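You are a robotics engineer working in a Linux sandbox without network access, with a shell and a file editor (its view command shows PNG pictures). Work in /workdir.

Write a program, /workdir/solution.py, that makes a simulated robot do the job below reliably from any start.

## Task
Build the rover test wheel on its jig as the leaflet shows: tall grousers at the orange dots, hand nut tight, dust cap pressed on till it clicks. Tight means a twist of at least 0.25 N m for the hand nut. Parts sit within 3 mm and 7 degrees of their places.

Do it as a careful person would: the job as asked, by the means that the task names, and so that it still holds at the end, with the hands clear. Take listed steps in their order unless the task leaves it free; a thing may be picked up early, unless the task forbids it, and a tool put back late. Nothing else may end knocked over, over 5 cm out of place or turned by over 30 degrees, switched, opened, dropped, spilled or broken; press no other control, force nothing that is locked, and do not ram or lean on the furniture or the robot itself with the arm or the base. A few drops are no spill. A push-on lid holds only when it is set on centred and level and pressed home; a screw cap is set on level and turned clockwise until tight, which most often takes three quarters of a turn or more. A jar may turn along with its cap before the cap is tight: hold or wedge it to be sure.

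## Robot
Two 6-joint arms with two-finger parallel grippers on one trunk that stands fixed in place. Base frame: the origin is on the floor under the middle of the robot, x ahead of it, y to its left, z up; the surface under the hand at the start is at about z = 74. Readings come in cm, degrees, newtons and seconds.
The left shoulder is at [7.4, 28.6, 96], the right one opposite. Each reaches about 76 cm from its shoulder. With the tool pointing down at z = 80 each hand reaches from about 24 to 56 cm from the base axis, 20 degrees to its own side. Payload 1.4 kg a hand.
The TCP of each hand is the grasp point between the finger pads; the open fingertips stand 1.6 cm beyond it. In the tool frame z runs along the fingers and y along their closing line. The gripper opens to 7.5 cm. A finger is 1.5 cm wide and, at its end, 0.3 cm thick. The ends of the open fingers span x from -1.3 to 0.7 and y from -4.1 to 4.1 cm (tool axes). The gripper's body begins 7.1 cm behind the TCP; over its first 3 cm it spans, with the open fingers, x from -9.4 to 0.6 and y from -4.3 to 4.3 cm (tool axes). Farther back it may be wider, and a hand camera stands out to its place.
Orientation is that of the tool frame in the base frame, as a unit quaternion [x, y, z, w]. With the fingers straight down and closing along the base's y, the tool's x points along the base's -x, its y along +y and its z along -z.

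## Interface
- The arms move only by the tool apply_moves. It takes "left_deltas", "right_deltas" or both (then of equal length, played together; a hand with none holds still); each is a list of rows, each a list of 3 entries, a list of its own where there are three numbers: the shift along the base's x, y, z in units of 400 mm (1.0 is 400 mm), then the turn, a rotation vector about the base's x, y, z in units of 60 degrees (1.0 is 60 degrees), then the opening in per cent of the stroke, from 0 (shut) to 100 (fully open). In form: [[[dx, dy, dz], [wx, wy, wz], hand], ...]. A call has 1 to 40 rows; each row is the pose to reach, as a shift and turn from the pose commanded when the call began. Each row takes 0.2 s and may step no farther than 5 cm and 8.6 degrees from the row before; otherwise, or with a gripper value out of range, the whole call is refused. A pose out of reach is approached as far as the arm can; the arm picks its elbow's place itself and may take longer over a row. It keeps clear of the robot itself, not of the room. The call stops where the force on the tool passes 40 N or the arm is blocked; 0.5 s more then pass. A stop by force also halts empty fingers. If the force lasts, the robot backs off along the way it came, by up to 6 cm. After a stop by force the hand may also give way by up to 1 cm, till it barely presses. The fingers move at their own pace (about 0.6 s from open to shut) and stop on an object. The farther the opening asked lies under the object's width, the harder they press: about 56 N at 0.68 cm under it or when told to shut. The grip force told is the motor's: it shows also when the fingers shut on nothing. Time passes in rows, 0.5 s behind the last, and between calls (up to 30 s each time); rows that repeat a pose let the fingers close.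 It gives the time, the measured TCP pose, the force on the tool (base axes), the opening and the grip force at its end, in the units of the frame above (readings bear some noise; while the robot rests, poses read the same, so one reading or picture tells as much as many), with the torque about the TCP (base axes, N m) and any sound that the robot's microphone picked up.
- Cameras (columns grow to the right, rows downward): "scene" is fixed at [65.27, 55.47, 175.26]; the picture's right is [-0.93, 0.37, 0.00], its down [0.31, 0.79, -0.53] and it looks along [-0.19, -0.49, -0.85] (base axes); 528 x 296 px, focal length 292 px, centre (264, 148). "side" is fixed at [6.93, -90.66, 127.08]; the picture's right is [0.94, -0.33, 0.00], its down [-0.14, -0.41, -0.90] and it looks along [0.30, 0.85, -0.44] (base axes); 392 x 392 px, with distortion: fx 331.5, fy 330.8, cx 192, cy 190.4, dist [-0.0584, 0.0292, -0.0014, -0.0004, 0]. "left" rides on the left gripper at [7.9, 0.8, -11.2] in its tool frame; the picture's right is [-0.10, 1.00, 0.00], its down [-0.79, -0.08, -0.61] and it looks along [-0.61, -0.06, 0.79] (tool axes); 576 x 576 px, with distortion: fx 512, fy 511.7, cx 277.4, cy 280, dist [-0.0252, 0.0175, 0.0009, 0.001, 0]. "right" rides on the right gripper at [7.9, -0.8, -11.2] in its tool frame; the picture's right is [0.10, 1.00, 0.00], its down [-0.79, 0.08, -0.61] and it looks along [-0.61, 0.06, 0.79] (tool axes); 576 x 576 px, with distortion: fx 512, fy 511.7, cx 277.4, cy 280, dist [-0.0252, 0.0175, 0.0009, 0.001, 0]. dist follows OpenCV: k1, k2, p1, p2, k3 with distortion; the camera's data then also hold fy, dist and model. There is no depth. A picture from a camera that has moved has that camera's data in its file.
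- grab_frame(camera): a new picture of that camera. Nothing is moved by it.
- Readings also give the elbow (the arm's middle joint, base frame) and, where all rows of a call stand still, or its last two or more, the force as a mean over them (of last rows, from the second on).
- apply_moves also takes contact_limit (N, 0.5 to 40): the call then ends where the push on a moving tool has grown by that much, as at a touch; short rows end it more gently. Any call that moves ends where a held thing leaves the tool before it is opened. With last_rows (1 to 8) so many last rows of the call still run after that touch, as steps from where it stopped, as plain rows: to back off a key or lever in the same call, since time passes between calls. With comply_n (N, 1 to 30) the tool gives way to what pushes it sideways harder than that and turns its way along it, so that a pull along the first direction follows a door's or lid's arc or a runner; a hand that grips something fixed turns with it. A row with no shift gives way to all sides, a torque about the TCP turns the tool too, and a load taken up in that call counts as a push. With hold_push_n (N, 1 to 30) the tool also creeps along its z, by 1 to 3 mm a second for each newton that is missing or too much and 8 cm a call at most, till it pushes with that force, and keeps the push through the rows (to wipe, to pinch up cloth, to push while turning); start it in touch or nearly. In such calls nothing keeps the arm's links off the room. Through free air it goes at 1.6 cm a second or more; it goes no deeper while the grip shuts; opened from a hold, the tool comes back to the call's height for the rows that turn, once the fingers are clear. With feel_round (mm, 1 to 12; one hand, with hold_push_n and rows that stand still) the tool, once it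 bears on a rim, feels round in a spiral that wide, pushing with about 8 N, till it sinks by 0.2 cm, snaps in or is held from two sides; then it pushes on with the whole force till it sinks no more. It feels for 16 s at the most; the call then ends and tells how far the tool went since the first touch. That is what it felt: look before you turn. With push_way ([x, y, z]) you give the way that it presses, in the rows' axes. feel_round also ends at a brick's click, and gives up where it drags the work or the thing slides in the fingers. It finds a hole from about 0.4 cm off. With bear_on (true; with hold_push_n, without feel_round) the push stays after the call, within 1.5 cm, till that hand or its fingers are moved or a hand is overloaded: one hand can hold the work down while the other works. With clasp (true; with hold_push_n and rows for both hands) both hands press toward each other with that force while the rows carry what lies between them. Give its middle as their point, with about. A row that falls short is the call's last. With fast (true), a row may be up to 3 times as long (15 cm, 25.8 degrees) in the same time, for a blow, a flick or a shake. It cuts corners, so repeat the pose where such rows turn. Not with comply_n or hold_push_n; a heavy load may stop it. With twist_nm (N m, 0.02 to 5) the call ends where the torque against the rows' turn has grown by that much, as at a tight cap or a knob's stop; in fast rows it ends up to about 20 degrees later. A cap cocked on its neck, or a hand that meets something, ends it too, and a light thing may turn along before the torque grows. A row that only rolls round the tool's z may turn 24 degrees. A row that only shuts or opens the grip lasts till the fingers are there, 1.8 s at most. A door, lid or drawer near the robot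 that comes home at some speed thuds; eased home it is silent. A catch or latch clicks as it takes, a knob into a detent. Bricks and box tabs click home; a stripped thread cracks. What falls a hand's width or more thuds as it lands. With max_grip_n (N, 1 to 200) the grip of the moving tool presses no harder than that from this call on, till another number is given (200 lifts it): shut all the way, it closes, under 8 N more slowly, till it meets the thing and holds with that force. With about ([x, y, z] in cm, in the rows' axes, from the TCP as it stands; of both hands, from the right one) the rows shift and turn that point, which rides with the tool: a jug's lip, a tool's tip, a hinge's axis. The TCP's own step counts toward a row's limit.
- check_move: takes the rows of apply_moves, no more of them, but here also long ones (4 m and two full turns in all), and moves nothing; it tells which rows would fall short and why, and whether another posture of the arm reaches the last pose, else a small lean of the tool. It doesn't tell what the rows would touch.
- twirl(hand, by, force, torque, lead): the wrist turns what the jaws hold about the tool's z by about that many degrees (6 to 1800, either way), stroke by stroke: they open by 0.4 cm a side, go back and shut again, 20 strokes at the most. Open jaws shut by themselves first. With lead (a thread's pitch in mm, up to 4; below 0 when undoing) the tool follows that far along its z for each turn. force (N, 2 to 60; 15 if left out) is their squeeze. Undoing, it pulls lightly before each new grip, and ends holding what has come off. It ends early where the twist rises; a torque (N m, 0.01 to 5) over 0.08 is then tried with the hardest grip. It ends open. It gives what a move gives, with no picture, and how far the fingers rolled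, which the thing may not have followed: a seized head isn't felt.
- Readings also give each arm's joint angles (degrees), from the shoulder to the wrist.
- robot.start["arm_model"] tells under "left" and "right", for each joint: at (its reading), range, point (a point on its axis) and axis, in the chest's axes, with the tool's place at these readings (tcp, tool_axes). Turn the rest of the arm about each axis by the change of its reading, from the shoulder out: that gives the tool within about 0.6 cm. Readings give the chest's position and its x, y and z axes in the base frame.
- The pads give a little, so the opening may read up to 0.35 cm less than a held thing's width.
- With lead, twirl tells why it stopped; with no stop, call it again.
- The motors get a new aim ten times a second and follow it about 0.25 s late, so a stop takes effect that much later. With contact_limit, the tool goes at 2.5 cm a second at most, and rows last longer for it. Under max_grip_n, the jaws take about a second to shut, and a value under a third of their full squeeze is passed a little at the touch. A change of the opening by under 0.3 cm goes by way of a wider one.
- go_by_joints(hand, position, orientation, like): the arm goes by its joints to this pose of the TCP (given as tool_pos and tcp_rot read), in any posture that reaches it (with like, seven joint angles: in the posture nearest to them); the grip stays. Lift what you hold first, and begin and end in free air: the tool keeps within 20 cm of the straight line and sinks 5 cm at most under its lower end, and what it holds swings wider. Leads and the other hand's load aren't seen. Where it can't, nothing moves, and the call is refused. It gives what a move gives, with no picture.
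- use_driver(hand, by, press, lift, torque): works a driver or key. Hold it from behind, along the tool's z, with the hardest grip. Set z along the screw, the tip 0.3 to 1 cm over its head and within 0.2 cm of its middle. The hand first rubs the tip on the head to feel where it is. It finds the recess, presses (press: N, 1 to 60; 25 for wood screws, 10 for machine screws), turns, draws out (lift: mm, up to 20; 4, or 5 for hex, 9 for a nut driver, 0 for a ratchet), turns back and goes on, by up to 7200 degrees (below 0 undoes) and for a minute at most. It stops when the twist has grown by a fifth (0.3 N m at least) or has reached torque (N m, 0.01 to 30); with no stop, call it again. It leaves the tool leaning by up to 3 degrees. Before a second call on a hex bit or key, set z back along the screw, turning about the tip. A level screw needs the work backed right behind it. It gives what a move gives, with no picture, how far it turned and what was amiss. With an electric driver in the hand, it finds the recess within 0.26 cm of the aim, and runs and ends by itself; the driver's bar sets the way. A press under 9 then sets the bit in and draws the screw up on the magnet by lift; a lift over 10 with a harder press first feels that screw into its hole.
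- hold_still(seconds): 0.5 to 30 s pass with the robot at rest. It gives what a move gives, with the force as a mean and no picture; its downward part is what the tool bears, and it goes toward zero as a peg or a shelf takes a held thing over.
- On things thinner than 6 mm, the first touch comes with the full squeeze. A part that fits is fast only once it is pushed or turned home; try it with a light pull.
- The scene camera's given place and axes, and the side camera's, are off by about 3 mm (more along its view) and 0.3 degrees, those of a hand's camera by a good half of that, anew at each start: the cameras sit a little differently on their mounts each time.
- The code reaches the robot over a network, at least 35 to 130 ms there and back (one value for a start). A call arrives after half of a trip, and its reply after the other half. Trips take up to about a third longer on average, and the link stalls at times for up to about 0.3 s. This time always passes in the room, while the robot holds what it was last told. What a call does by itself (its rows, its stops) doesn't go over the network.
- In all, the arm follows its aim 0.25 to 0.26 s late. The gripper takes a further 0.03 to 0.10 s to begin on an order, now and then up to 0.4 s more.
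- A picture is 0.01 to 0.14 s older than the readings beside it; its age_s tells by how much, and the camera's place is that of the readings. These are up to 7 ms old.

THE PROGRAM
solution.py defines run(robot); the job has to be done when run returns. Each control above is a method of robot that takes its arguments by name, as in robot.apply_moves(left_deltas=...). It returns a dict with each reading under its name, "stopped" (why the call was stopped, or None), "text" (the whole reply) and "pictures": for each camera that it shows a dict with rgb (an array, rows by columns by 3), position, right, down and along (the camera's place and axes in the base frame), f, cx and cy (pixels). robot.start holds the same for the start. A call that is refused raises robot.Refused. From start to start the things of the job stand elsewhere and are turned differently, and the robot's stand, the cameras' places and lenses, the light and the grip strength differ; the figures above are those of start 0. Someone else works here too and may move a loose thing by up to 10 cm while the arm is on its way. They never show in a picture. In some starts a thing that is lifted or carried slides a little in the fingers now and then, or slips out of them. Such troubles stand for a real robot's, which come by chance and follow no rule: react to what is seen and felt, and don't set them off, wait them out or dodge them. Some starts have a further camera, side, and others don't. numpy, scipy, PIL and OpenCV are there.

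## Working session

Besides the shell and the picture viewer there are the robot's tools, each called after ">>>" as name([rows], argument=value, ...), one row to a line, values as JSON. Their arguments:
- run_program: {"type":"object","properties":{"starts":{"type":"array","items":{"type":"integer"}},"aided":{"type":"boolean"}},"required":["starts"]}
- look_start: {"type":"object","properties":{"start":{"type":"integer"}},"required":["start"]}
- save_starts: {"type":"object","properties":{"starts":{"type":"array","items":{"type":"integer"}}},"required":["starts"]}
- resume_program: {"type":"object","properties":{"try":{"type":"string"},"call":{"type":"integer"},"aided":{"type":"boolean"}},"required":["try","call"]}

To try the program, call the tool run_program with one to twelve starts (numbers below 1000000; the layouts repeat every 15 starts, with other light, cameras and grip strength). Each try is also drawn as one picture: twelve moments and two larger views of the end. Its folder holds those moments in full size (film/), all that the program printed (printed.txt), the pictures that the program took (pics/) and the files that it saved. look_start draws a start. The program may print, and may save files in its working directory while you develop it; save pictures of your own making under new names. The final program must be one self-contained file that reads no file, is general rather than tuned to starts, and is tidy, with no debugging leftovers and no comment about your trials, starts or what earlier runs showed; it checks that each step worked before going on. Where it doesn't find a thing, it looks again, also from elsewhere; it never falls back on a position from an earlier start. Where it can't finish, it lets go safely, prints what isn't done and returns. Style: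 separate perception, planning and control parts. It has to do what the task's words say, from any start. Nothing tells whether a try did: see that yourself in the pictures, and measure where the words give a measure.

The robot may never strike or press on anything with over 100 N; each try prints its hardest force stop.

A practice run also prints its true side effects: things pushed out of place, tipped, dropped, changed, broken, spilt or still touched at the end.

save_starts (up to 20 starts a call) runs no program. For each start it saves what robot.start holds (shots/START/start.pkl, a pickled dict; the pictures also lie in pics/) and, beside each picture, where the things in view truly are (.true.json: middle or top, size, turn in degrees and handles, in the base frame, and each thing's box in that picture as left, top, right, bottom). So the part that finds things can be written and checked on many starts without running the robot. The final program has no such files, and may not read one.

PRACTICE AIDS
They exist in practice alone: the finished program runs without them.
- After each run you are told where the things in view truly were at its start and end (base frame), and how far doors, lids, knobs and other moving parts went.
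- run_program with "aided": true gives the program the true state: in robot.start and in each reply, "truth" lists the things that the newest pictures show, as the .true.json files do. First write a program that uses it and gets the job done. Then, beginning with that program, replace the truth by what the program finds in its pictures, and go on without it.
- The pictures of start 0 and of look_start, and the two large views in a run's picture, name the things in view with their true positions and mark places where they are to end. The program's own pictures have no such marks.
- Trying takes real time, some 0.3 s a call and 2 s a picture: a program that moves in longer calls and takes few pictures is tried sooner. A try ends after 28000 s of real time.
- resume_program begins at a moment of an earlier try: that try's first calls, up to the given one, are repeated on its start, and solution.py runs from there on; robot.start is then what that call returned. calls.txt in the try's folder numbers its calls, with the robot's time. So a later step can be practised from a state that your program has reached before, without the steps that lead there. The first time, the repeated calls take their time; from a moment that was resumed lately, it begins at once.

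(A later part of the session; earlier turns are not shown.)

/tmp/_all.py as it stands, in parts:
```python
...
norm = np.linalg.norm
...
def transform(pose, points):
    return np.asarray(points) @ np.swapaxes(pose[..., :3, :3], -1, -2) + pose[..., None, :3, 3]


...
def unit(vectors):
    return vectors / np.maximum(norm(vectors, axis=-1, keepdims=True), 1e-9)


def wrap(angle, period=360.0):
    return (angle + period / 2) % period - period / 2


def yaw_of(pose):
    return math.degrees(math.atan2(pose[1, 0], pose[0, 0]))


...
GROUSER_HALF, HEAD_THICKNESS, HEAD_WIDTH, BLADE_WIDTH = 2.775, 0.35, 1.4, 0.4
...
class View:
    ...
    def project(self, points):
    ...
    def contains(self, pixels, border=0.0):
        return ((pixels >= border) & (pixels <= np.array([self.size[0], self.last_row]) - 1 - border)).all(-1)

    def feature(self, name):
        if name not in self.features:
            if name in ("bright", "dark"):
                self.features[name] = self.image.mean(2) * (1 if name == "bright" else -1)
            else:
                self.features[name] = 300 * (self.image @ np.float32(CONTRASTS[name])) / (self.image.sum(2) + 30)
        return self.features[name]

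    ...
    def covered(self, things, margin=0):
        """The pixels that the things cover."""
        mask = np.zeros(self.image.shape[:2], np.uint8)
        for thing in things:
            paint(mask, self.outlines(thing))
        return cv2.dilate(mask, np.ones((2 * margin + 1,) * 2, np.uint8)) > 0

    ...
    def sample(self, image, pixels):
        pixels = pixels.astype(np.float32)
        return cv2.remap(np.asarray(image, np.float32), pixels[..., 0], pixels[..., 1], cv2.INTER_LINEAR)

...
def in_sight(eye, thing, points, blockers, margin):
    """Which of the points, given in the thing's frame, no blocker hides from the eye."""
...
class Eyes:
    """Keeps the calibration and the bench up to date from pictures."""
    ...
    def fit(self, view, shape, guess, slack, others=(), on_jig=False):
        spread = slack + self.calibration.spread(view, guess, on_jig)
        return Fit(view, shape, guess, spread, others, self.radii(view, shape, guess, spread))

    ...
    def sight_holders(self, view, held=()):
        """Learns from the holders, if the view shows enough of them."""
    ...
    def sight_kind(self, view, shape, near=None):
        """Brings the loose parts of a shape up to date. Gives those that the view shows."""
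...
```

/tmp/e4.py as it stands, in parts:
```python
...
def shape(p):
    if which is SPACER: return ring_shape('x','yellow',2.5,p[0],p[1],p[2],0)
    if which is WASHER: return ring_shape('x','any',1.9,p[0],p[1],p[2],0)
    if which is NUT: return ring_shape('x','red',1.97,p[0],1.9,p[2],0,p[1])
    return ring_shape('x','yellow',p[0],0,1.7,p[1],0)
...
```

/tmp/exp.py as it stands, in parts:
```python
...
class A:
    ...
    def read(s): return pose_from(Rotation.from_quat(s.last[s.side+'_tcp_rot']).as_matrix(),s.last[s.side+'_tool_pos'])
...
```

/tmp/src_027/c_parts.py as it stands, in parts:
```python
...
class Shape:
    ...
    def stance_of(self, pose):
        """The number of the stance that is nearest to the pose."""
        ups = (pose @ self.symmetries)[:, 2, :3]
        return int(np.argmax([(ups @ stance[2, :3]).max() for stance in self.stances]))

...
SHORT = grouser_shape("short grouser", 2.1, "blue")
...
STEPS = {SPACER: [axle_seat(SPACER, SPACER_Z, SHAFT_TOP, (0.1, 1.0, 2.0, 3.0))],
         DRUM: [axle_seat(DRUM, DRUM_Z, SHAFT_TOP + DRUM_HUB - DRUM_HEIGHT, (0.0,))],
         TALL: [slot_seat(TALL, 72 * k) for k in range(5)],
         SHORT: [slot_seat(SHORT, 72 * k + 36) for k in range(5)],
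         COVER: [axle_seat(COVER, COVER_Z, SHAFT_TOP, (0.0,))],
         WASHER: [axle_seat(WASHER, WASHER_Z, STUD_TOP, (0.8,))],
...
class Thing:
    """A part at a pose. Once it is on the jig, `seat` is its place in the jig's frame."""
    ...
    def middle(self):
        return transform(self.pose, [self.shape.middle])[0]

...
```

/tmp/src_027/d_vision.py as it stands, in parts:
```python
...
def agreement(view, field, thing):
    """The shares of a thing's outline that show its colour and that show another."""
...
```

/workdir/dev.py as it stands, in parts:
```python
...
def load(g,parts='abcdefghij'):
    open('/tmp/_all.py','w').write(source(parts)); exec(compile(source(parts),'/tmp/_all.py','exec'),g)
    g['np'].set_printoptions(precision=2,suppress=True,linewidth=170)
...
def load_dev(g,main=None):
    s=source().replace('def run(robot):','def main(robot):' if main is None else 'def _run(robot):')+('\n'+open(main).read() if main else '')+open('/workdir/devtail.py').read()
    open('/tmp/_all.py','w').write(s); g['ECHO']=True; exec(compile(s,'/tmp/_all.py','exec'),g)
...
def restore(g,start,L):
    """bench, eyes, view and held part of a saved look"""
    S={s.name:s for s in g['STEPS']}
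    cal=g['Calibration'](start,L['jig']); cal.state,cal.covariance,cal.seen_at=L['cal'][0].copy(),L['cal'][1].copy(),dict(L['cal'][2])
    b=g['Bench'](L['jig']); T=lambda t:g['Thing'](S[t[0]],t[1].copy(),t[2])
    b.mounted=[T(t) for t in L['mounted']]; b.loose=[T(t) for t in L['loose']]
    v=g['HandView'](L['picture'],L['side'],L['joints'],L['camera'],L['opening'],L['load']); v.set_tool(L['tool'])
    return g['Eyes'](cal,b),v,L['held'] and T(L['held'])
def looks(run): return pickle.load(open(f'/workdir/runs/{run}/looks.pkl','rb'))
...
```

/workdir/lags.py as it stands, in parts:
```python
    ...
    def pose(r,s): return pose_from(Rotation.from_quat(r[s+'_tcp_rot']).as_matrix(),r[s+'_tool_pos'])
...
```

View /tmp/sheet.png

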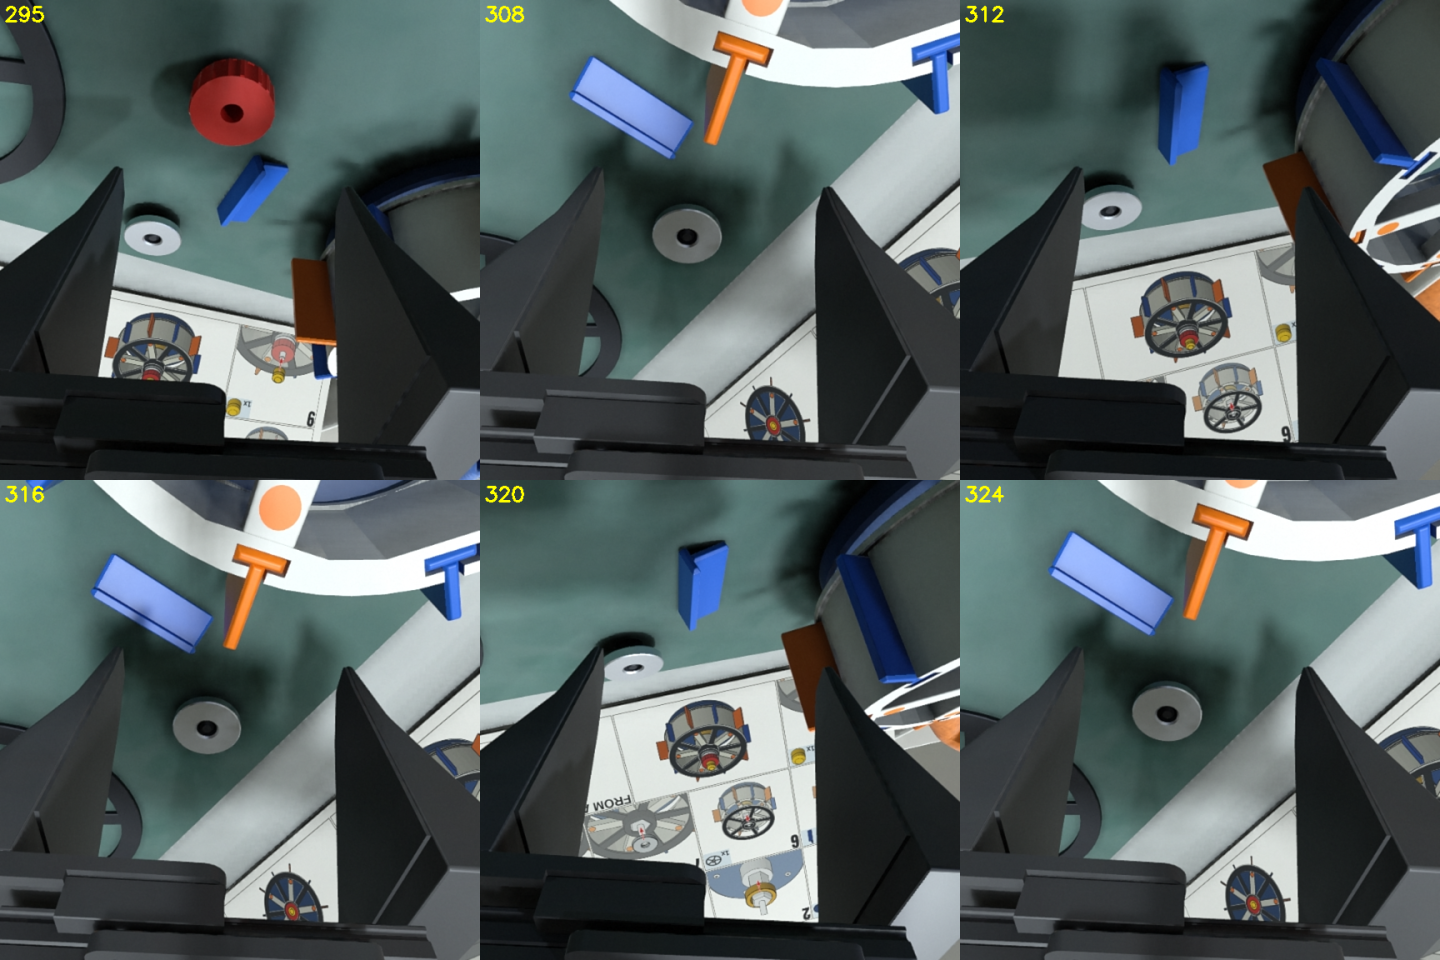

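```bash
cd /workdir && cat regress.py; sed -n 1,76p dev.py | grep -n "def \|class " ; cat src/d_vision.py | sed -n 95,351p
```

```text
# regress.py RUN... : loose coloured parts at the looks before picks, against the truth
import dev,sys,warnings,time,re; warnings.simplefilter('ignore')
dev.load_dev(globals()); note=lambda *a:None; S={s.name:s for s in STEPS}; E=[]; t0=time.time(); n=0
F=sys.argv[1]=='F'
for run in sys.argv[2:]:
    st,LL=dev.looks(run); txt=open(f'runs/{run}/notes.txt').read()
    ks={int(m[0]):m[1] for m in re.findall(r'\[(\d+) [^\]]*\] (?:pick \w+|TROUBLE the) (\w+ \w+|washer) (?:\[|is not)',txt)}
    for L in LL:
        sh=S.get(ks.get(L['k']))
        if not sh or not sh.colour or not L['truth']: continue
        e,v,h=dev.restore(globals(),st,L); e.fallen=set(STEPS) if F else set(); e.sight_holders(v); found=e.sight_kind(v,sh,transform(v.tool,[(0,0,6)])[0]); n+=1
        j=L['jig'][:3,3]; hub=np.array([min((45.5,50.5,55.5),key=lambda x:abs(x-j[0])),min((-6.8,-1.8,3.2,8.2),key=lambda y:abs(y-j[1])),75])
        J=e.bench.jig.pose@shift(*-hub); T=[t for t in L['truth'] if sh.name in t['name'] and t['centre'][2]<79]
        if not T: continue
        aim=transform(v.tool,[(0,0,6)])[0]; t=min(T,key=lambda t:norm(transform(J,[t['centre']])[0]-aim)); c=transform(J,[t['centre']])[0]
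        f=min(found,key=lambda f:norm(f.middle-c),default=None)
        if f is None or norm(f.middle-c)>2.5: print(run,L['k'],sh.name,'MISSED'); continue
        dy=wrap(yaw_of(f.shape.turned_like(f.pose,turn(Z,t['yaw'])))-t['yaw']) if sh in GROUSERS and c[2]>77 else 0
        if sh not in GROUSERS and sh.stance_of(f.pose) or abs(f.pose[2,2])>0.9 and abs(f.pose[2,2])<0.998: print(run,L['k'],sh.name,'STANCE',sh.stance_of(f.pose),f.pose[2,:3])
        E.append([*(f.middle-c),dy])
        if abs(dy)>4 or norm(f.middle-c)>0.7: print(run,L['k'],L['side'],sh.name,f.middle-c,round(dy))
        for f in found:
            if min(norm(transform(J,[t['centre']])[0]-f.middle) for t in L['truth'] if f.shape.name in t['name'])>2.5 if any(f.shape.name in t['name'] for t in L['truth']) else True: print(run,L['k'],'FALSE',f.shape.name,f.middle)
E=np.array(E); print(n,'median abs',np.median(abs(E),0),'rms',np.sqrt((E**2).mean(0)),(time.time()-t0)/n)
2:def source(parts='abcdefghij'):
4:def load(g,parts='abcdefghij'):
7:def start(s): return pickle.load(open(f'/workdir/shots/{s}/start.pkl','rb'))
8:def overlay(g,view,things,size=400,pad=10,others=(),box=None):
22:def build(main=None):
24:    if main is None: s=s.replace('def run(robot):','def main(robot):')
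25:    else: s=s.replace('def run(robot):','def _run(robot):')+'\n'+open(main).read()
27:class Done(BaseException): pass
28:class Replay:
30:    class Refused(Exception): pass
31:    def __init__(s,run,upto=10**9):
34:    def __getattr__(s,name):
35:        def call(**kw):
45:def load_dev(g,main=None):
46:    s=source().replace('def run(robot):','def main(robot):' if main is None else 'def _run(robot):')+('\n'+open(main).read() if main else '')+open('/workdir/devtail.py').read()
48:def truth(s):
54:class Fake:
56:    class Refused(Exception): pass
57:    def __init__(s,g,st): s.g=g; s.start=st; s.r=dict(st); s.t=0; s.rows=0
58:    def apply_moves(s,**kw):
68:    def grab_frame(s,camera): return dict(pictures={camera:s.start['pictures'][camera]},text='',stopped=None)
69:def restore(g,start,L):
        curve = np.minimum(before[best] - 2 * here[best] + after[best], -1e-6)
        return np.where(score[best] > 0, steps[best[1]] + (before[best] - after[best]) / (4 * curve), np.nan)


def paint(mask, outlines, origin=0.0):
    for outline in outlines:
        cv2.fillConvexPoly(mask, np.round((outline - origin) * 16).astype(np.int32), 1, cv2.LINE_8, 4)
    return mask


def silhouette(view, thing, spacing=3.0):
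    """Points along the outline of a thing as the view sees it, in the thing's frame."""
    pixels = [view.project(transform(thing.pose, s.corners)).astype(np.float32) for s in thing.shape.solids]
    hulls = [cv2.convexHull(p, clockwise=True, returnPoints=False)[:, 0] for p in pixels]
    points = []
    for k, (solid, hull) in enumerate(zip(thing.shape.solids, hulls)):
        ends = np.append(hull, hull[0])
        along = np.append(0, np.cumsum(norm(np.diff(pixels[k][ends], axis=0), axis=1)))
        marks = np.linspace(0, along[-1], int(np.clip(along[-1] / spacing, 12, 160)), endpoint=False) + 0.3
        side = np.minimum(np.searchsorted(along, marks), len(hull)) - 1
        share = ((marks - along[side]) / np.maximum(np.diff(along)[side], 1e-6))[:, None]
        a, b = ends[side], ends[side + 1]
        outside = np.ones(len(marks), bool)
        for other, other_hull in zip(pixels[:k] + pixels[k + 1:], hulls[:k] + hulls[k + 1:]):
            outside &= [cv2.pointPolygonTest(other[other_hull], tuple(map(float, p)), True) < -0.5
                        for p in pixels[k][a] * (1 - share) + pixels[k][b] * share]
        start, step = solid.corners[a], solid.corners[b] - solid.corners[a]
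        points.append(np.c_[start + share * step, unit(step)][outside])
    return np.vstack(points)


def in_sight(eye, thing, points, blockers, margin):
    """Which of the points, given in the thing's frame, no blocker hides from the eye."""
    points = transform(thing.pose, points)
    free = np.ones(len(points), bool)
    for blocker in blockers:
        ways, to_middle = unit(points - eye), blocker.middle - eye
        near = norm(np.cross(ways, to_middle), axis=1) < blocker.shape.radius + margin
        if near.any():
            back = inv(blocker.pose)
            free[near] &= ~blocker.shape.hides(transform(back, points[near]), transform(back, [eye])[0], margin)
    return free


def match_edges(view, thing, blockers, radius):
    """Model points that should show, the pixels where their edges were found, and the normals."""
    edges = [(feature, edge[in_sight(view.pose[:3, 3], thing, edge[:, :3], [thing], -0.03)])
             for feature, edge in thing.shape.edges]
    if thing.shape.outline:
        edges.append((thing.shape.outline, silhouette(view, thing)))
    features = np.concatenate([np.full(len(edge), feature) for feature, edge in edges])
    edge = np.vstack([edge for _, edge in edges])
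    pixels = view.project(transform(thing.pose, edge[:, :3]))
    ways = unit(view.project(transform(thing.pose, edge[:, :3] + 0.02 * edge[:, 3:])) - pixels)
    normals = np.c_[-ways[:, 1], ways[:, 0]]
    shows = view.contains(pixels, radius + 2)
    shows[shows] = in_sight(view.pose[:3, 3], thing, edge[shows, :3], blockers, 0.06 + 0.02 * radius)
    steps = np.full(len(edge), np.nan)
    for feature in np.unique(features[shows]):
        some = shows & (features == feature)
        steps[some] = view.find_edges(feature, pixels[some], normals[some], radius)
    found = pixels + steps[:, None] * normals
    tinted = np.isin(features, list(CONTRASTS)) & ~np.isnan(steps)
    if radius <= 3 and tinted.any():
        # A colour's contrast is blurred and mostly ends a little inside the part; the plain picture puts it right.
        finer = view.find_edges("any", found[tinted] + 0.5 * normals[tinted], normals[tinted], 2.5)
        found[tinted] += np.nan_to_num(finer + 0.75)[:, None] * normals[tinted]
    signed = np.isin(features, ["bright", "dark"])
    return edge[shows, :3], found[shows], normals[shows], signed[shows], shows.sum() / max(len(shows), 1)


class Fit:
    """The pose at which a shape's edges lie best on those of a picture.

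    `spread` is the covariance of the first guess and `information` what the picture adds, both
    for nudges in the part's frame. `seen` is the share of its edges that should show, and
    `support` the share of those that was found.
    """

    PIXEL_NOISE, EDGE_BIAS = 0.8, 0.35

    def __init__(self, view, shape, guess, spread, others=(), radii=(8, 5, 3, 2, 2), start=None):
        self.shape, self.pose, self.guess = shape, guess if start is None else start, guess
        self.support = self.seen = self.count = self.error = 0.0
        self.information, self.bias = np.zeros((6, 6)), 0.0
        self.prior = np.diag(np.full(7, self.EDGE_BIAS ** -2))
        self.prior[:6, :6] = inv(spread)
        for radius in radii:
            thing = Thing(shape, self.pose)
            points, found, normals, signed, self.seen = match_edges(view, thing, [*view.hand, *others], radius)
            good = ~np.isnan(found[:, 0])
            # Seen edge-on, a colourless ring would fit any straight line.
            edge_on = shape is WASHER and unit(view.pose[:3, 3] - thing.middle) @ self.pose[:3, Z] < 0.15
            if good.sum() < 12 or edge_on:
                self.support = self.count = 0.0
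                return
            for _ in range(3):
                errors = self.improve(view, points[good], found[good], normals[good], signed[good], radius)
            self.count = float((np.abs(errors) < 1.0).sum())
            self.support, self.error = self.count / len(points), float(np.median(np.abs(errors)))

    def improve(self, view, points, found, normals, signed, radius):
        errors = ((view.project(transform(self.pose, points)) - found) * normals).sum(1) + self.bias * signed
        relative = inv(view.pose) @ self.pose
        local = transform(relative, points)
        pull = normals * view.focal / local[:, 2:]
        pull = np.c_[pull, -(pull * local[:, :2]).sum(1) / local[:, 2]] @ relative[:3, :3]
        rows = np.c_[pull, np.cross(points, pull) * RAD, signed]
        scale = max(0.5, radius / 4)
        weights = 1 / (1 + (errors / scale) ** 2) / max(self.PIXEL_NOISE, scale) ** 2
        normal = rows.T @ (rows * weights[:, None])
        away = np.append(offset(inv(self.guess) @ self.pose), self.bias)
        step = -np.linalg.solve(normal + self.prior, rows.T @ (errors * weights) + self.prior @ away)
        self.pose, self.bias = self.pose @ nudge(step[:6]), self.bias + step[6]
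        self.information = normal[:6, :6] - np.outer(normal[6, :6], normal[6, :6]) / (normal + self.prior)[6, 6]
        return errors


def persist(view, fit, spread, others, good, swing=1.5):
    """The best of this fit and of new ones begun round about it, till one has good support."""
    random = np.random.default_rng(0)
    for _ in range(30):
        if fit.support >= good or fit.seen < 0.1:
            break
        start = fit.pose @ nudge(random.normal(0, (0.7, 0.7, 0.7, swing, swing, swing + 0.5)))
        other = Fit(view, fit.shape, fit.guess, spread, others, (14, 10, 7, 5, 3, 2, 2), start)
        fit = max(fit, other, key=lambda option: option.count * option.support)
    return fit


def spread_of(sigmas, frame=np.eye(4)):
    """The covariance of independent nudges along the axes of a frame, given in the part's frame."""
    carry = adjoint(frame)
    return carry @ np.diag(np.square(sigmas)) @ carry.T


def level_spread(shape, pose, across, up, tilt, yaw):
    """The same for nudges along the base's axes, about the middle of the part."""
    return spread_of((across, across, up, tilt, tilt, yaw), pose_from(pose[:3, :3].T, shape.middle))


# ======================================================================================
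# Perception: finding parts
# ======================================================================================

class Chart:
    """A grid of points over a rectangle of the bench."""

    def __init__(self, xs, ys, step=0.25):
        self.step, self.origin = step, np.array([xs[0], ys[0]])
        self.points = np.stack(np.meshgrid(np.arange(*xs, step), np.arange(*ys, step)), -1)

    def pixels(self, view, z):
        return view.project(np.dstack([self.points, np.full(self.points.shape[:2], z)]))

    def cell(self, position):
        return tuple(np.round((np.asarray(position)[..., :2] - self.origin) / self.step).astype(int).T[::-1])


def plan_view(shape, yaw, step):
    """A part seen from straight above, and the band around it."""
    half = int((shape.high[X] + 1.2) / step)
    outlines = [cv2.convexHull(np.float32(transform(turn(Z, yaw), solid.corners)[:, :2] / step))[:, 0]
                for solid in shape.solids]
    inside = paint(np.zeros((2 * half + 1,) * 2, np.uint8), outlines, -half)
    if shape is WASHER:
        cv2.circle(inside, (half, half), round(0.5 / step), 0, -1)
    band = cv2.dilate(inside, cv2.getStructuringElement(cv2.MORPH_ELLIPSE, (2 * round(0.9 / step) + 1,) * 2))
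    return np.float32(inside), np.float32(band - inside)


def guess_flat(view, shape, chart, floor, others=(), count=3):
    """Likely poses of a part that is known by its top face, with their scores, best first."""
    feature, top = {JIG: (view.feature("blue"), DISC_TOP), DRUM: (view.feature("bright"), DRUM_HEIGHT),
                    COVER: (-view.image[..., 1], 0.4), WASHER: (view.image[..., 0], 0.6)}[shape]
    pixels = chart.pixels(view, floor + top)
    valid = np.float32(view.sample(~view.blocked(others), pixels) > 0.99)
    values = view.sample(feature, pixels) * valid

    def total(image, template):
        return cv2.filter2D(image, -1, template, borderType=cv2.BORDER_CONSTANT)

    yaws = np.arange(0, shape.period, 6) if shape in (DRUM, COVER) else [0.0]
    scores = []
    for yaw in yaws:
        inside, band = plan_view(shape, yaw, chart.step)
        counts = [np.maximum(total(valid, template), 1) for template in (inside, band)]
        means = [total(values, template) / n for template, n in zip((inside, band), counts)]
        scatter = sum(total(values ** 2, t) / n - m ** 2 for t, n, m in zip((inside, band), counts, means))
        share = np.minimum(counts[0] / inside.sum(), counts[1] / band.sum())
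        contrast = means[0] - means[1]
        scores.append(contrast / np.sqrt(np.abs(contrast ** 2 + 2 * scatter) + 100) * np.sqrt(share) * (share > 0.3))
    best, which = np.max(scores, 0), np.argmax(scores, 0)
    guesses = []
    for _ in range(count):
        cell = np.unravel_index(best.argmax(), best.shape)
        guesses.append((float(best[cell]), shift(*chart.points[cell], floor) @ turn(Z, yaws[which[cell]])))
        best[norm(chart.points - chart.points[cell], axis=2) < 2.0] = -1
    return [guess for guess in guesses if guess[0] > 0.25]


def colour_field(view, colour, misleading, others=()):
    """1 where the colour shows, -1 where it does not, and 0 where it is faint or hidden.

    The colour counts for nothing in the misleading pixels, and its lack for nothing on the other things.
    """
    lacking = ~view.coloured(colour, 0.55) & ~view.blocked(others)
    return (np.float32(view.coloured(colour)) - lacking) * ~misleading


def agreement(view, field, thing):
    """The shares of a thing's outline that show its colour and that show another."""
    outlines = view.outlines(thing)
    area = cv2.contourArea(cv2.convexHull(np.vstack(outlines)))
    mask = paint(np.zeros(field.shape, np.uint8), outlines)
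    whole = view.contains(np.vstack(outlines)).all()
    if thing.shape.bore is not None:
        bore = np.float32(view.project(transform(thing.pose, thing.shape.bore)))
        mask -= mask & paint(np.zeros_like(mask), [bore])
        area -= cv2.contourArea(bore)
    values = field[mask > 0]
    area = max(len(values) if whole else area, 1)
    return (values > 0).sum() / area, (values < 0).sum() / area


def right_way_round(view, cap):
    """Whether the end of a cap that faces the camera looks as it should: only the open end is dark in the middle."""
    facing = unit(view.pose[:3, 3] - cap.middle) @ cap.pose[:3, Z]
    rings = np.array([polygon(radius, 1.5 if facing > 0 else 0.0, 16) for radius in (0.3, 0.75)])
    middle, rim = view.sample(view.feature("bright"), view.project(transform(cap.pose, rings)))
    return abs(facing) < 0.3 or (np.median(middle / (rim + 1)) < 0.8) == (facing < 0)


def guess_coloured(view, rests, field, blob, floors, count):
    """Of parts at rest at the origin, those that cover a blob best when moved to it on one of the floors."""
    pixel = np.argwhere(blob).mean(0)[::-1]
    depth = norm(view.point_at(pixel, floors[0] + 2) - view.pose[:3, 3])
    scale, half = min(1.0, 10 * depth / view.focal[0]), 64
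    warp = np.c_[np.eye(2) * scale, half - scale * pixel]
    patch = cv2.warpAffine(np.where(blob, field, np.minimum(field, 0)), warp, (2 * half,) * 2)

    def moved(rest, floor, place):
        x, y, _ = view.point_at(place, floor + rest.middle[Z])
        return Thing(rest.shape, shift(x, y, floor) @ rest.pose)

    guesses = []
    for rest, floor in itertools.product(rests, floors):
        outlines = [(outline - pixel) * scale + half for outline in view.outlines(moved(rest, floor, pixel))]
        corner = np.floor(np.vstack(outlines).min(0))
        size = np.ceil(np.vstack(outlines).max(0) - corner).astype(int) + 1
        if size.max() < 2 * half:
            template = np.float32(paint(np.zeros(size[::-1], np.uint8), outlines, corner))
            if rest.shape is SPACER:
                template *= 0.8
            _, score, _, place = cv2.minMaxLoc(cv2.matchTemplate(patch, template, cv2.TM_CCORR))
            guesses.append((score, moved(rest, floor, pixel + (place - corner) / scale)))
    return [thing for _, thing in sorted(guesses, key=lambda guess: -guess[0])[:count]]
```

```bash
cd /workdir && grep -n "def grouser" -A32 src/c_parts.py | head -80; sed -n 1,95p src/d_vision.py | grep -v "^$" | tail -62
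cat > /tmp/flip.py <<'E'
import dev,sys,warnings; warnings.simplefilter('ignore')
dev.load_dev(globals()); note=lambda *a:None
st,LL=dev.looks(sys.argv[1])
for L in LL:
    if L['k'] not in map(int,sys.argv[2:]): continue
    e,v,h=dev.restore(globals(),st,L); e.fallen={SHORT}
    rate=Eyes.rate; out=[]
    def r(s,view,field,fit,floor,trust=1.0):
        o=rate(s,view,field,fit,floor,trust)
        if o: out.append((o[0],fit.shape.stance_of(fit.pose),fit.pose[:3,0].round(2),fit.count,round(fit.support,2),round(fit.error,2),np.round(agreement(view,field,o[2]),3),round(trust,2),any(map(o[2].resembles,s.bench.loose))))
        return o
    Eyes.rate=r; e.sight_holders(v); e.sight_kind(v,SHORT); Eyes.rate=rate
    print(L['k']); [print('  ',*o) for o in sorted(out,key=lambda o:-o[0])[:6]]
E
PYTHONPATH=. python /tmp/flip.py 027_start45 308 312 316
```

```text
142:def grouser_shape(name, length, colour):
143-    """A T-section: the back of its head is the plane x = 0, and its blade points along x."""
144-    def bar(back, front, width):
145-        ends = ((GROUSER_HALF, 0.1), (GROUSER_HALF - 0.16, 0.0))
146-        return Convex([(x, y * (width / 2 - cut), sign * z) for z, cut in ends for sign in (1, -1)
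147-                       for x in (back + cut, front - cut) for y in (1, -1)])
148-
149-    lean = math.degrees(math.atan2((HEAD_WIDTH - BLADE_WIDTH) / 2, length - HEAD_THICKNESS))
150-    solids = [bar(0, HEAD_THICKNESS, HEAD_WIDTH), bar(0.1, length, BLADE_WIDTH)]
151-    return Shape(name, solids, outline=colour, period=360, weight=0.01,
152-                 lying=(turn(Y, -90), turn(Y, lean) @ turn(X, 90)))
153-
154-
155-ON_ITS_RIM, UPSIDE_DOWN = turn(Y, 90), turn(Y, 180)
156-
157-
158-def ring_shape(name, outline, radius, bore, height, chamfer, weight, boss=0.0, lying=()):
159-    """A turned part with chamfered rims. Up to the height of its boss it is only half as wide."""
160-    solids = [prism([(radius - chamfer, boss), (radius, boss + chamfer),
161-                     (radius, height - chamfer), (radius - chamfer, height)], 40)]
162-    solids += [prism([(radius / 2, 0), (radius / 2, boss)], 12)] if boss else []
163-    edges = [("any", arc(radius - chamfer, height, round(24 * radius))),
164-             ("bright", hole(arc(bore, height, round(16 + 12 * bore))))]
165-    edges += [("bright", arc(bore, 0.0, 24))] if boss else []
166-    return Shape(name, solids, edges, outline, lying=lying, weight=weight, bore=polygon(bore, height, 24))
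167-
168-
169-def cap_shape():
170-    """A short tube under a shallow dome."""
171-    radius, eaves = 1.0, 1.4
172-    solids = [prism([(radius - 0.03, 0), (radius, 0.03), (radius, eaves), (0.8, 1.57), (0.48, 1.7)], 40)]
173-    edges = [("any", arc(radius, eaves, 30))]
174-    return Shape("dust cap", solids, edges, "yellow", lying=(ON_ITS_RIM, UPSIDE_DOWN), weight=0.005)
        self.lens = np.array(picture.get("dist", np.zeros(5)), float)
        self.size = np.array(self.image.shape[1::-1])
        self.hand, self.last_row = [], self.size[1]
        self.features = {"any": self.image / math.sqrt(3)}
    def project(self, points):
        local = transform(inv(self.pose), points)
        x, y = np.moveaxis(np.clip(local[..., :2] / np.maximum(local[..., 2:], 0.5), -3, 3), -1, 0)
        k1, k2, p1, p2, k3 = self.lens
        r = np.minimum(x * x + y * y, 1.0)
        gain = 1 + r * (k1 + r * (k2 + r * k3))
        return np.stack([x * gain + 2 * p1 * x * y + p2 * (r + 2 * x * x),
                         y * gain + 2 * p2 * x * y + p1 * (r + 2 * y * y)], -1) * self.focal + self.centre
    def point_at(self, pixel, z):
        """Where the ray through a pixel meets the level z."""
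        flat = cv2.undistortPoints(((pixel - self.centre) / self.focal).reshape(1, 1, 2), np.eye(3), self.lens)
        ray = self.pose[:3, :3] @ np.append(flat, 1)
        return self.pose[:3, 3] + ray * (z - self.pose[2, 3]) / min(ray[2], -0.01)
    def contains(self, pixels, border=0.0):
        return ((pixels >= border) & (pixels <= np.array([self.size[0], self.last_row]) - 1 - border)).all(-1)
    def feature(self, name):
        if name not in self.features:
            if name in ("bright", "dark"):
                self.features[name] = self.image.mean(2) * (1 if name == "bright" else -1)
            else:
                self.features[name] = 300 * (self.image @ np.float32(CONTRASTS[name])) / (self.image.sum(2) + 30)
        return self.features[name]
    def coloured(self, colour, strictness=1.0):
        if "hsv" not in self.features:
            self.features["hsv"] = cv2.cvtColor(self.image, cv2.COLOR_RGB2HSV)
        hue, saturation, value = np.moveaxis(self.features["hsv"], -1, 0)
        low, high, least = HUES[colour]
        return ((hue - low) % 360 < high - low) & (saturation > least * strictness) & (value * saturation > 14 * strictness)
    def outlines(self, thing):
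        return [cv2.convexHull(self.project(transform(thing.pose, solid.corners)).astype(np.float32))[:, 0]
                for solid in thing.shape.solids]
    def covered(self, things, margin=0):
        """The pixels that the things cover."""
        mask = np.zeros(self.image.shape[:2], np.uint8)
        for thing in things:
            paint(mask, self.outlines(thing))
        return cv2.dilate(mask, np.ones((2 * margin + 1,) * 2, np.uint8)) > 0
    def uncovered(self, things, margin):
        """The pixels that the things leave free, and those within the margin of them."""
        return cv2.dilate(np.uint8(~self.covered(things)), np.ones((2 * margin + 1,) * 2, np.uint8)) > 0
    def blocked(self, things=()):
        mask = self.covered([*self.hand, *things], 4)
        mask[self.last_row:] = True
        return mask
    def sample(self, image, pixels):
        pixels = pixels.astype(np.float32)
        return cv2.remap(np.asarray(image, np.float32), pixels[..., 0], pixels[..., 1], cv2.INTER_LINEAR)
    def find_edges(self, feature, pixels, normals, radius):
        """How far along its normal from each pixel the likeliest edge lies; NaN if there is none."""
        steps = np.arange(-radius - 1, radius + 1.01, 0.5)
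        profile = self.sample(self.feature(feature), pixels[:, None] + steps[:, None] * normals[:, None])
        slope = profile[:, :-2] - profile[:, 2:]
        slope = norm(slope, axis=2) if slope.ndim == 3 else slope
        before, here, after, steps = slope[:, :-2], slope[:, 1:-1], slope[:, 2:], steps[2:-2]
        peak = (here >= before) & (here > after) & (here > 2.5)
        score = peak * np.sqrt(np.abs(here)) * np.exp(-(steps / radius) ** 2)
        best = np.arange(len(pixels)), score.argmax(1)
        curve = np.minimum(before[best] - 2 * here[best] + after[best], -1e-6)Traceback (most recent call last):
  File "/tmp/flip.py", line 2, in <module>
    dev.load_dev(globals()); note=lambda *a:None
    ~~~~~~~~~~~~^^^^^^^^^^^
  File "/workdir/dev.py", line 47, in load_dev
    open('/tmp/_all.py','w').write(s); g['ECHO']=True; exec(compile(s,'/tmp/_all.py','exec'),g)
                                                       ~~~~^^^^^^^^^^^^^^^^^^^^^^^^^^^^^^^^^^^^
  File "/tmp/_all.py", line 11, in <module>
    import cv2
ModuleNotFoundError: No module named 'cv2'
```

```bash
cd /workdir && cp /tmp/flip.py flip.py && python flip.py 027_start45 308 312 316
```

```text
308
   69.82838468836316 2 [ 0.   -0.96 -0.28] 104.0 0.81 0.17 [0.54 0.01] 1.0 False
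   61.96870129616627 2 [-0.    0.96 -0.29] 93.0 0.7 0.47 [0.56 0.  ] 0.99 True
312
   83.69540723839793 2 [-0.01  0.96 -0.28] 104.0 0.95 0.15 [0.99 0.  ] 0.99 False
   78.94030946563832 2 [-0.01  0.96 -0.28] 102.0 0.94 0.18 [0.99 0.  ] 0.99 False
   41.36079433948488 2 [-0.    0.96 -0.28] 76.0 0.69 0.21 [0.99 0.01] 1.0 False
   39.62647672772904 2 [ 0.01 -0.96 -0.27] 68.0 0.61 0.17 [0.95 0.04] 0.98 True
316
   70.2069131240126 2 [ 0.01 -0.96 -0.28] 105.0 0.83 0.12 [0.65 0.01] 0.96 False
   60.89385863982372 2 [-0.    0.96 -0.28] 86.0 0.67 0.33 [0.67 0.  ] 1.0 True
```

```bash
cd /workdir && ls runs/*/looks.pkl | cut -d/ -f2 | tr '\n' ' '; python - <<'E'
import dev
st,LL=dev.looks('027_start45')
for L in LL:
    if L['k']==308:
        for t in L['truth']:
            if 'short' in t['name']: print(t)
E
grep -n "class Thing" -A28 src/c_parts.py; nproc; grep -c "lying\|" /dev/null; for s in 110 111 112 113 114 115 116 117 118 119 120 121; do echo -n "$s:"; grep "pick .* grouser" runs/026_start$s/notes.txt | awk '{print}' | grep -c " 75\.[0-9]*\] change\| 74\.[0-9]*\] change\| 76\.[0-9]*\] change" | tr '\n' ' '; done
```

```text
011_start0 011_start2 011_start4 011_start6 014_start0 014_start1 014_start2 014_start4 015_start1 015_start3 015_start5 015_start7 015_start8 015_start9 018_start18 018_start24 018_start25 018_start27 018_start5 018_start7 020_start17 020_start26 021_start31 021_start38 023_start0 023_start2 023_start4 023_start6 025_start11 025_start4 026_start114 026_start121 027_start45 {'name': 'short grouser', 'centre': [42.8, 6.8, 80.8], 'size': [2.1, 1.4, 5.6], 'yaw': 108.0, 'tilt': 0, 'foot_top_z': [78.0, 83.5]}
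{'name': 'short grouser', 'centre': [36.5, -1.8, 80.8], 'size': [2.1, 1.4, 5.6], 'yaw': -180.0, 'tilt': 0, 'foot_top_z': [78.0, 83.5]}
{'name': 'short grouser', 'centre': [47.1, -16.0, 75.5], 'size': [2.1, 1.4, 5.6], 'yaw': 90.0, 'tilt': 90, 'foot_top_z': [74.5, 76.5]}
{'name': 'short grouser', 'centre': [42.8, -10.4, 80.7], 'size': [2.1, 1.4, 5.6], 'yaw': -108.0, 'tilt': 1, 'foot_top_z': [78.0, 83.5]}
{'name': 'short grouser', 'centre': [52.8, -7.1, 80.8], 'size': [2.1, 1.4, 5.6], 'yaw': -33.0, 'tilt': 0, 'foot_top_z': [78.0, 83.5]}
250:class Thing:
251-    """A part at a pose. Once it is on the jig, `seat` is its place in the jig's frame."""
252-
253-    def __init__(self, shape, pose, seat=None):
254-        self.shape, self.pose, self.seat = shape, pose, seat
255-
256-    @property
257-    def middle(self):
258-        return transform(self.pose, [self.shape.middle])[0]
259-
260-    def resembles(self, other):
261-        """Whether the other is a part of the same shape at about the same pose."""
262-        if other.shape is not self.shape or norm(other.middle - self.middle) > 2:
263-            return False
264-        return norm(offset(inv(other.pose) @ self.shape.turned_like(self.pose, other.pose))[3:]) < 12
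2
0
110:1 111:0 112:2 113:5 114:7 115:3 116:2 117:1 118:2 119:0 120:1 121:5 
```

```bash
cd /workdir && grep -n "HEAD_THICKNESS *[,=]" src/c_parts.py | head -2; cat > flipset.py <<'E'
# collects, for close looks at lying grousers, the rated options either way round
import dev,sys,warnings,re,pickle,glob,time; warnings.simplefilter('ignore')
dev.load_dev(globals()); note=lambda *a:None; S={s.name:s for s in STEPS}; OUT=[]
for run in sys.argv[2:]:
    st,LL=dev.looks(run); txt=open(f'runs/{run}/notes.txt').read()
    ks={int(m[0]):m[1] for m in re.findall(r'\[(\d+) [^\]]*\] (?:pick \w+|TROUBLE the) (\w+ grouser) (?:\[|is not)',txt)}
    for L in LL:
        sh=S.get(ks.get(L['k']))
        if not sh or not L['truth']: continue
        T=[t for t in L['truth'] if sh.name in t['name'] and t['centre'][2]<76.2 and t['tilt']>80]
        if not T: continue
        e,v,h=dev.restore(globals(),st,L); e.fallen=set()
        rate=Eyes.rate; out=[]; res=Thing.resembles; Thing.resembles=lambda s,o:False
        def r(s,view,field,fit,floor,trust=1.0):
            o=rate(s,view,field,fit,floor,trust)
            if o and fit.shape.stance_of(fit.pose)==2: out.append((o[0],o[1],fit.pose))
            return o
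        Eyes.rate=r; e.sight_holders(v); e.sight_kind(v,sh); Eyes.rate=rate; Thing.resembles=res
        for t in T:
            mine=[(s,q,p,abs(wrap(yaw_of(p)-t['yaw']))<45) for s,q,p in out if norm(Thing(sh,p).middle[:2]-t['centre'][:2])<2]
            if mine: OUT.append(dict(run=run,k=L['k'],shape=sh.name,options=mine,eye=v.pose,picture=L['picture'],L=L,st=st if 0 else None))
    print(run,len(OUT),flush=True)
pickle.dump(OUT,open(sys.argv[1],'wb'))
E
R=$(ls runs/*/looks.pkl | cut -d/ -f2); A=$(echo "$R" | awk 'NR%2'); B=$(echo "$R" | awk 'NR%2==0')
(timeout 570 python flipset.py /tmp/flipA.pkl $A > /tmp/fa.txt 2>&1 &) ; sleep 3; timeout 560 python flipset.py /tmp/flipB.pkl $B > /tmp/fb.txt 2>&1; sleep 5; tail -2 /tmp/fa.txt /tmp/fb.txt
```

```text
88:GROUSER_HALF, HEAD_THICKNESS, HEAD_WIDTH, BLADE_WIDTH = 2.775, 0.35, 1.4, 0.4
150:    solids = [bar(0, HEAD_THICKNESS, HEAD_WIDTH), bar(0.1, length, BLADE_WIDTH)]tail: option used in invalid context -- 2
```

```bash
cd /workdir && sleep 20; tail -n 1 /tmp/fa.txt; tail -n 1 /tmp/fb.txt; cat > flipeval.py <<'E'
import dev,sys,warnings,pickle; warnings.simplefilter('ignore')
dev.load_dev(globals()); note=lambda *a:None; S={s.name:s for s in STEPS}
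D=pickle.load(open('/tmp/flipA.pkl','rb'))+pickle.load(open('/tmp/flipB.pkl','rb')); ST={}
def crease(view,g):
    out=[]
    for x,y in ((0,HEAD_WIDTH/2),(HEAD_THICKNESS,HEAD_WIDTH/2),(HEAD_THICKNESS,BLADE_WIDTH/2)):
      for sign in (1,-1):
        pts=np.linspace((x,sign*y,-2.4),(x,sign*y,2.4),17)
        pix=view.project(transform(g.pose,pts))
        ok=in_sight(view.pose[:3,3],g,pts,[g,*view.hand],-0.03)&view.contains(pix,5)
        inside=cv2.erode(np.uint8(view.covered([g])),np.ones((7,7),np.uint8))
        ok&=view.sample(inside,pix[None])[0]>0.5
        if ok.sum()<5: continue
        n=unit(pix[-1]-pix[0])[::-1]*(1,-1)
        prof=view.sample(view.feature('bright'),pix[ok,None]+np.arange(-3,3.1,1)[:,None]*n).mean(0)
        out.append(np.ptp(prof)/prof.mean())
    return np.round(out,2)
for d in D:
    if d['run'] not in ST: ST[d['run']]=dev.looks(d['run'])[0]
    e,v,h=dev.restore(globals(),ST[d['run']],d['L']); e.sight_holders(v); sh=S[d['shape']]
    R=[o for o in d['options'] if o[3]]; W=[o for o in d['options'] if not o[3]]
    r=max(R,key=lambda o:o[0],default=None); w=max(W,key=lambda o:o[0],default=None)
    if r and w and r[0]>2.2*w[0] or (r and not w): continue
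    print(d['run'],d['k'],d['shape'][:5],round(norm(v.pose[:3,3]-(r or w)[2][:3,3])),'R',r and (round(r[0]),round(r[1],2),crease(v,Thing(sh,r[2]))),'W',w and (round(w[0]),round(w[1],2),crease(v,Thing(sh,w[2]))))
print(len(D))
E
python flipeval.py 2>&1 | sed 's/array//g; s/np.float64//g' | cut -c1-150
```

```text
IndexError: index 60 is out of bounds for axis 0 with size 51
IndexError: index 60 is out of bounds for axis 0 with size 51
Traceback (most recent call last):
  File "/workdir/flipeval.py", line 3, in <module>
    D=pickle.load(open('/tmp/flipA.pkl','rb'))+pickle.load(open('/tmp/flipB.pkl','rb')); ST={}
                  ~~~~^^^^^^^^^^^^^^^^^^^^^^^
FileNotFoundError: [Errno 2] No such file or directory: '/tmp/flipA.pkl'
```

```bash
cd /workdir && sed -n 69,76p dev.py | cut -c1-260; head -n 3 /tmp/fa.txt; python - <<'E'
import dev,glob
for f in sorted(glob.glob('runs/*/looks.pkl')):
    r=f.split('/')[1]; st,LL=dev.looks(r)
    n=sum(any('grouser' in t['name'] and t['tilt']>80 for t in L['truth']) for L in LL if L['truth'])
    print(r,len(LL[0]['cal'][0]),n,end=' | ')
E
```

```text
def restore(g,start,L):
    """bench, eyes, view and held part of a saved look"""
    S={s.name:s for s in g['STEPS']}
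    cal=g['Calibration'](start,L['jig']); cal.state,cal.covariance,cal.seen_at=L['cal'][0].copy(),L['cal'][1].copy(),dict(L['cal'][2])
    b=g['Bench'](L['jig']); T=lambda t:g['Thing'](S[t[0]],t[1].copy(),t[2])
    b.mounted=[T(t) for t in L['mounted']]; b.loose=[T(t) for t in L['loose']]
    v=g['HandView'](L['picture'],L['side'],L['joints'],L['camera'],L['opening'],L['load']); v.set_tool(L['tool'])
    return g['Eyes'](cal,b),v,L['held'] and T(L['held'])
011_start0 0
011_start4 0
014_start0 0
011_start0 51 0 | 011_start2 51 0 | 011_start4 51 0 | 011_start6 51 0 | 014_start0 51 0 | 014_start1 51 82 | 014_start2 51 0 | 014_start4 51 0 | 015_start1 51 71 | 015_start3 51 85 | 015_start5 51 54 | 015_start7 51 72 | 015_start8 51 124 | 015_start9 51 113 | 018_start18 51 123 | 018_start24 51 122 | 018_start25 51 119 | 018_start27 51 0 | 018_start5 51 106 | 018_start7 51 118 | 020_start17 51 0 | 020_start26 51 0 | 021_start31 63 85 | 021_start38 63 66 | 023_start0 63 71 | 023_start2 63 0 | 023_start4 63 90 | 023_start6 63 130 | 025_start11 63 0 | 025_start4 63 54 | 026_start114 63 0 | 026_start121 63 0 | 027_start45 63 74 | 
```

```bash
cd /workdir && python - <<'E'
s=open('dev.py').read()
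s=s.replace("    return g['Eyes'](cal,b),v,L['held'] and T(L['held'])","""    e=g['Eyes'](cal,b)
    if len(cal.state)==51:
        cal.spread=lambda *a,**k:g['spread_of']((.2,.2,.15,.5,.5,.5)); e.sight_holders=lambda *a:None
    return e,v,L['held'] and T(L['held'])""")
open('dev.py','w').write(s)
E
A="014_start1 015_start1 015_start3 015_start5 015_start7 015_start8 015_start9 018_start18 018_start24 018_start25"; B="018_start5 018_start7 021_start31 021_start38 023_start0 023_start4 023_start6 025_start4 027_start45"
(timeout 570 python flipset.py /tmp/flipA.pkl $A > /tmp/fa.txt 2>&1 &) ; sleep 3; timeout 560 python flipset.py /tmp/flipB.pkl $B > /tmp/fb.txt 2>&1; while pgrep -f flipset.py >/dev/null; do sleep 2; done; tail -n 1 /tmp/fa.txt; tail -n 1 /tmp/fb.txt
```

```text
018_start25 48
027_start45 32
```

```bash
cd /workdir && python flipeval.py 2>&1 | sed 's/array//g; s/np.float64//g' | cut -c1-150
```

```text
015_start3 155 short 25 R (68, (0.66), ([0.23, 0.27], dtype=float32)) W (44, (0.57), ([0.02, 0.01], dtype=float32))
015_start3 203 short 22 R (90, (0.96), ([0.53, 0.54], dtype=float32)) W (53, (0.82), ([0.06, 0.03], dtype=float32))
015_start3 208 short 22 R (91, (0.94), ([0.87, 0.92], dtype=float32)) W (49, (0.8), ([0.02, 0.03], dtype=float32))
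015_start3 254 short 22 R (87, (0.96), ([0.51, 0.52], dtype=float32)) W (54, (0.86), ([0.07, 0.05], dtype=float32))
015_start3 259 short 22 R (80, (0.92), ([0.5 , 0.52], dtype=float32)) W (52, (0.82), ([0.03, 0.06], dtype=float32))
015_start3 264 short 22 R (88, (0.97), ([0.45, 0.46], dtype=float32)) W (51, (0.83), ([0.04, 0.06], dtype=float32))
015_start3 269 short 22 R (87, (0.97), ([0.52, 0.55], dtype=float32)) W (54, (0.84), ([0.05, 0.07], dtype=float32))
015_start3 274 short 22 R (86, (0.95), ([0.43, 0.44], dtype=float32)) W (53, (0.84), ([0.09, 0.06], dtype=float32))
015_start3 279 short 22 R (80, (0.92), ([0.61, 0.63], dtype=float32)) W (52, (0.82), ([0.02, 0.02], dtype=float32))
015_start3 284 short 22 R (86, (0.96), ([0.45, 0.45], dtype=float32)) W (57, (0.85), ([0.05, 0.08], dtype=float32))
015_start3 289 short 22 R (84, (0.96), ([0.52, 0.55], dtype=float32)) W (49, (0.81), ([0.04, 0.04], dtype=float32))
015_start3 294 short 22 R (88, (0.96), ([0.44, 0.46], dtype=float32)) W (59, (0.87), ([0.04, 0.04], dtype=float32))
015_start7 162 tall  21 R (39, (0.53), ([0.68, 0.74], dtype=float32)) W (20, (0.46), ([0.  , 0.01], dtype=float32))
015_start7 168 tall  23 R (24, (0.63), ([0.66, 0.71], dtype=float32)) W (15, (0.57), ([0.02, 0.02], dtype=float32))
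015_start7 174 tall  21 R (49, (0.57), ([0.64, 0.75], dtype=float32)) W (23, (0.44), ([0.01, 0.  ], dtype=float32))
015_start7 186 tall  21 R (48, (0.55), ([0.62, 0.73], dtype=float32)) W (23, (0.44), ([0.01, 0.  ], dtype=float32))
015_start7 210 tall  21 R (52, (0.58), ([0.66, 0.78], dtype=float32)) W (28, (0.48), ([0.01, 0.  ], dtype=float32))
015_start8 155 tall  22 R (104, (0.95), ([0.6 , 0.09], dtype=float32)) W (78, (0.84), ([0.09, 0.01], dtype=float32))
015_start8 160 tall  22 R (101, (0.93), ([0.3, 0.3], dtype=float32)) W (85, (0.86), ([0.06, 0.05], dtype=float32))
015_start8 171 tall  22 R (114, (0.98), ([0.23, 0.23], dtype=float32)) W (68, (0.84), ([0.03, 0.  ], dtype=float32))
018_start18 191 short 31 R (57, (0.63), ([1.23, 1.2 ], dtype=float32)) W (41, (0.55), ([0.03, 0.19], dtype=float32))
018_start18 191 short 25 R (70, (0.64), ([0.26, 0.27], dtype=float32)) W (42, (0.53), ([0.02, 0.01], dtype=float32))
018_start18 240 short 27 R (37, (0.42), ([1.28, 1.16], dtype=float32)) W (33, (0.42), ([0.11, 0.19], dtype=float32))
018_start18 240 short 22 R (94, (0.95), ([0.49, 0.52], dtype=float32)) W (46, (0.8), ([0.02, 0.03], dtype=float32))
018_start18 287 short 22 R (94, (0.97), ([0.82, 0.88], dtype=float32)) W (64, (0.89), ([0.02, 0.01], dtype=float32))
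018_start24 298 short 22 R (100, (0.96), ([0.96, 1.04], dtype=float32)) W (53, (0.81), ([0.18, 0.03], dtype=float32))
018_start24 328 short 22 R (83, (0.86), ([0.96, 1.15], dtype=float32)) W (41, (0.67), ([0.  , 0.03], dtype=float32))
018_start7 326 short 22 R (81, (0.96), ([0.28, 0.3 ], dtype=float32)) W (48, (0.8), ([0.04, 0.01], dtype=float32))
021_start38 196 tall  22 R (104, (0.99), ([0.33, 0.32], dtype=float32)) W (75, (0.85), ([0.06, 0.04], dtype=float32))
021_start38 210 tall  23 R (46, (0.75), ([0.21, 0.17], dtype=float32)) W (21, (0.55), ([0.01, 0.01], dtype=float32))
023_start0 222 short 32 R None W (40, (0.76), ([1.21, 0.02], dtype=float32))
023_start0 256 short 34 R None W (27, (0.56), ([1.04, 0.51], dtype=float32))
023_start4 191 tall  19 R (98, (0.84), ([0.36, 0.37], dtype=float32)) W (58, (0.67), ([0.01, 0.01], dtype=float32))
023_start6 333 short 42 R None W (31, (0.93), ([1.4 , 0.03], dtype=float32))
027_start45 308 short 21 R (44, (0.7), ([0.69, 0.67], dtype=float32)) W (70, (0.81), ([0.  , 0.01], dtype=float32))
027_start45 316 short 22 R (43, (0.67), ([0.78, 0.75], dtype=float32)) W (70, (0.83), ([0.01, 0.04], dtype=float32))
027_start45 324 short 21 R (50, (0.73), ([0.7 , 0.68], dtype=float32)) W (73, (0.82), ([0.  , 0.01], dtype=float32))
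027_start45 332 short 22 R (39, (0.69), ([0.77, 0.76], dtype=float32)) W (73, (0.83), ([0.01, 0.04], dtype=float32))
80
```

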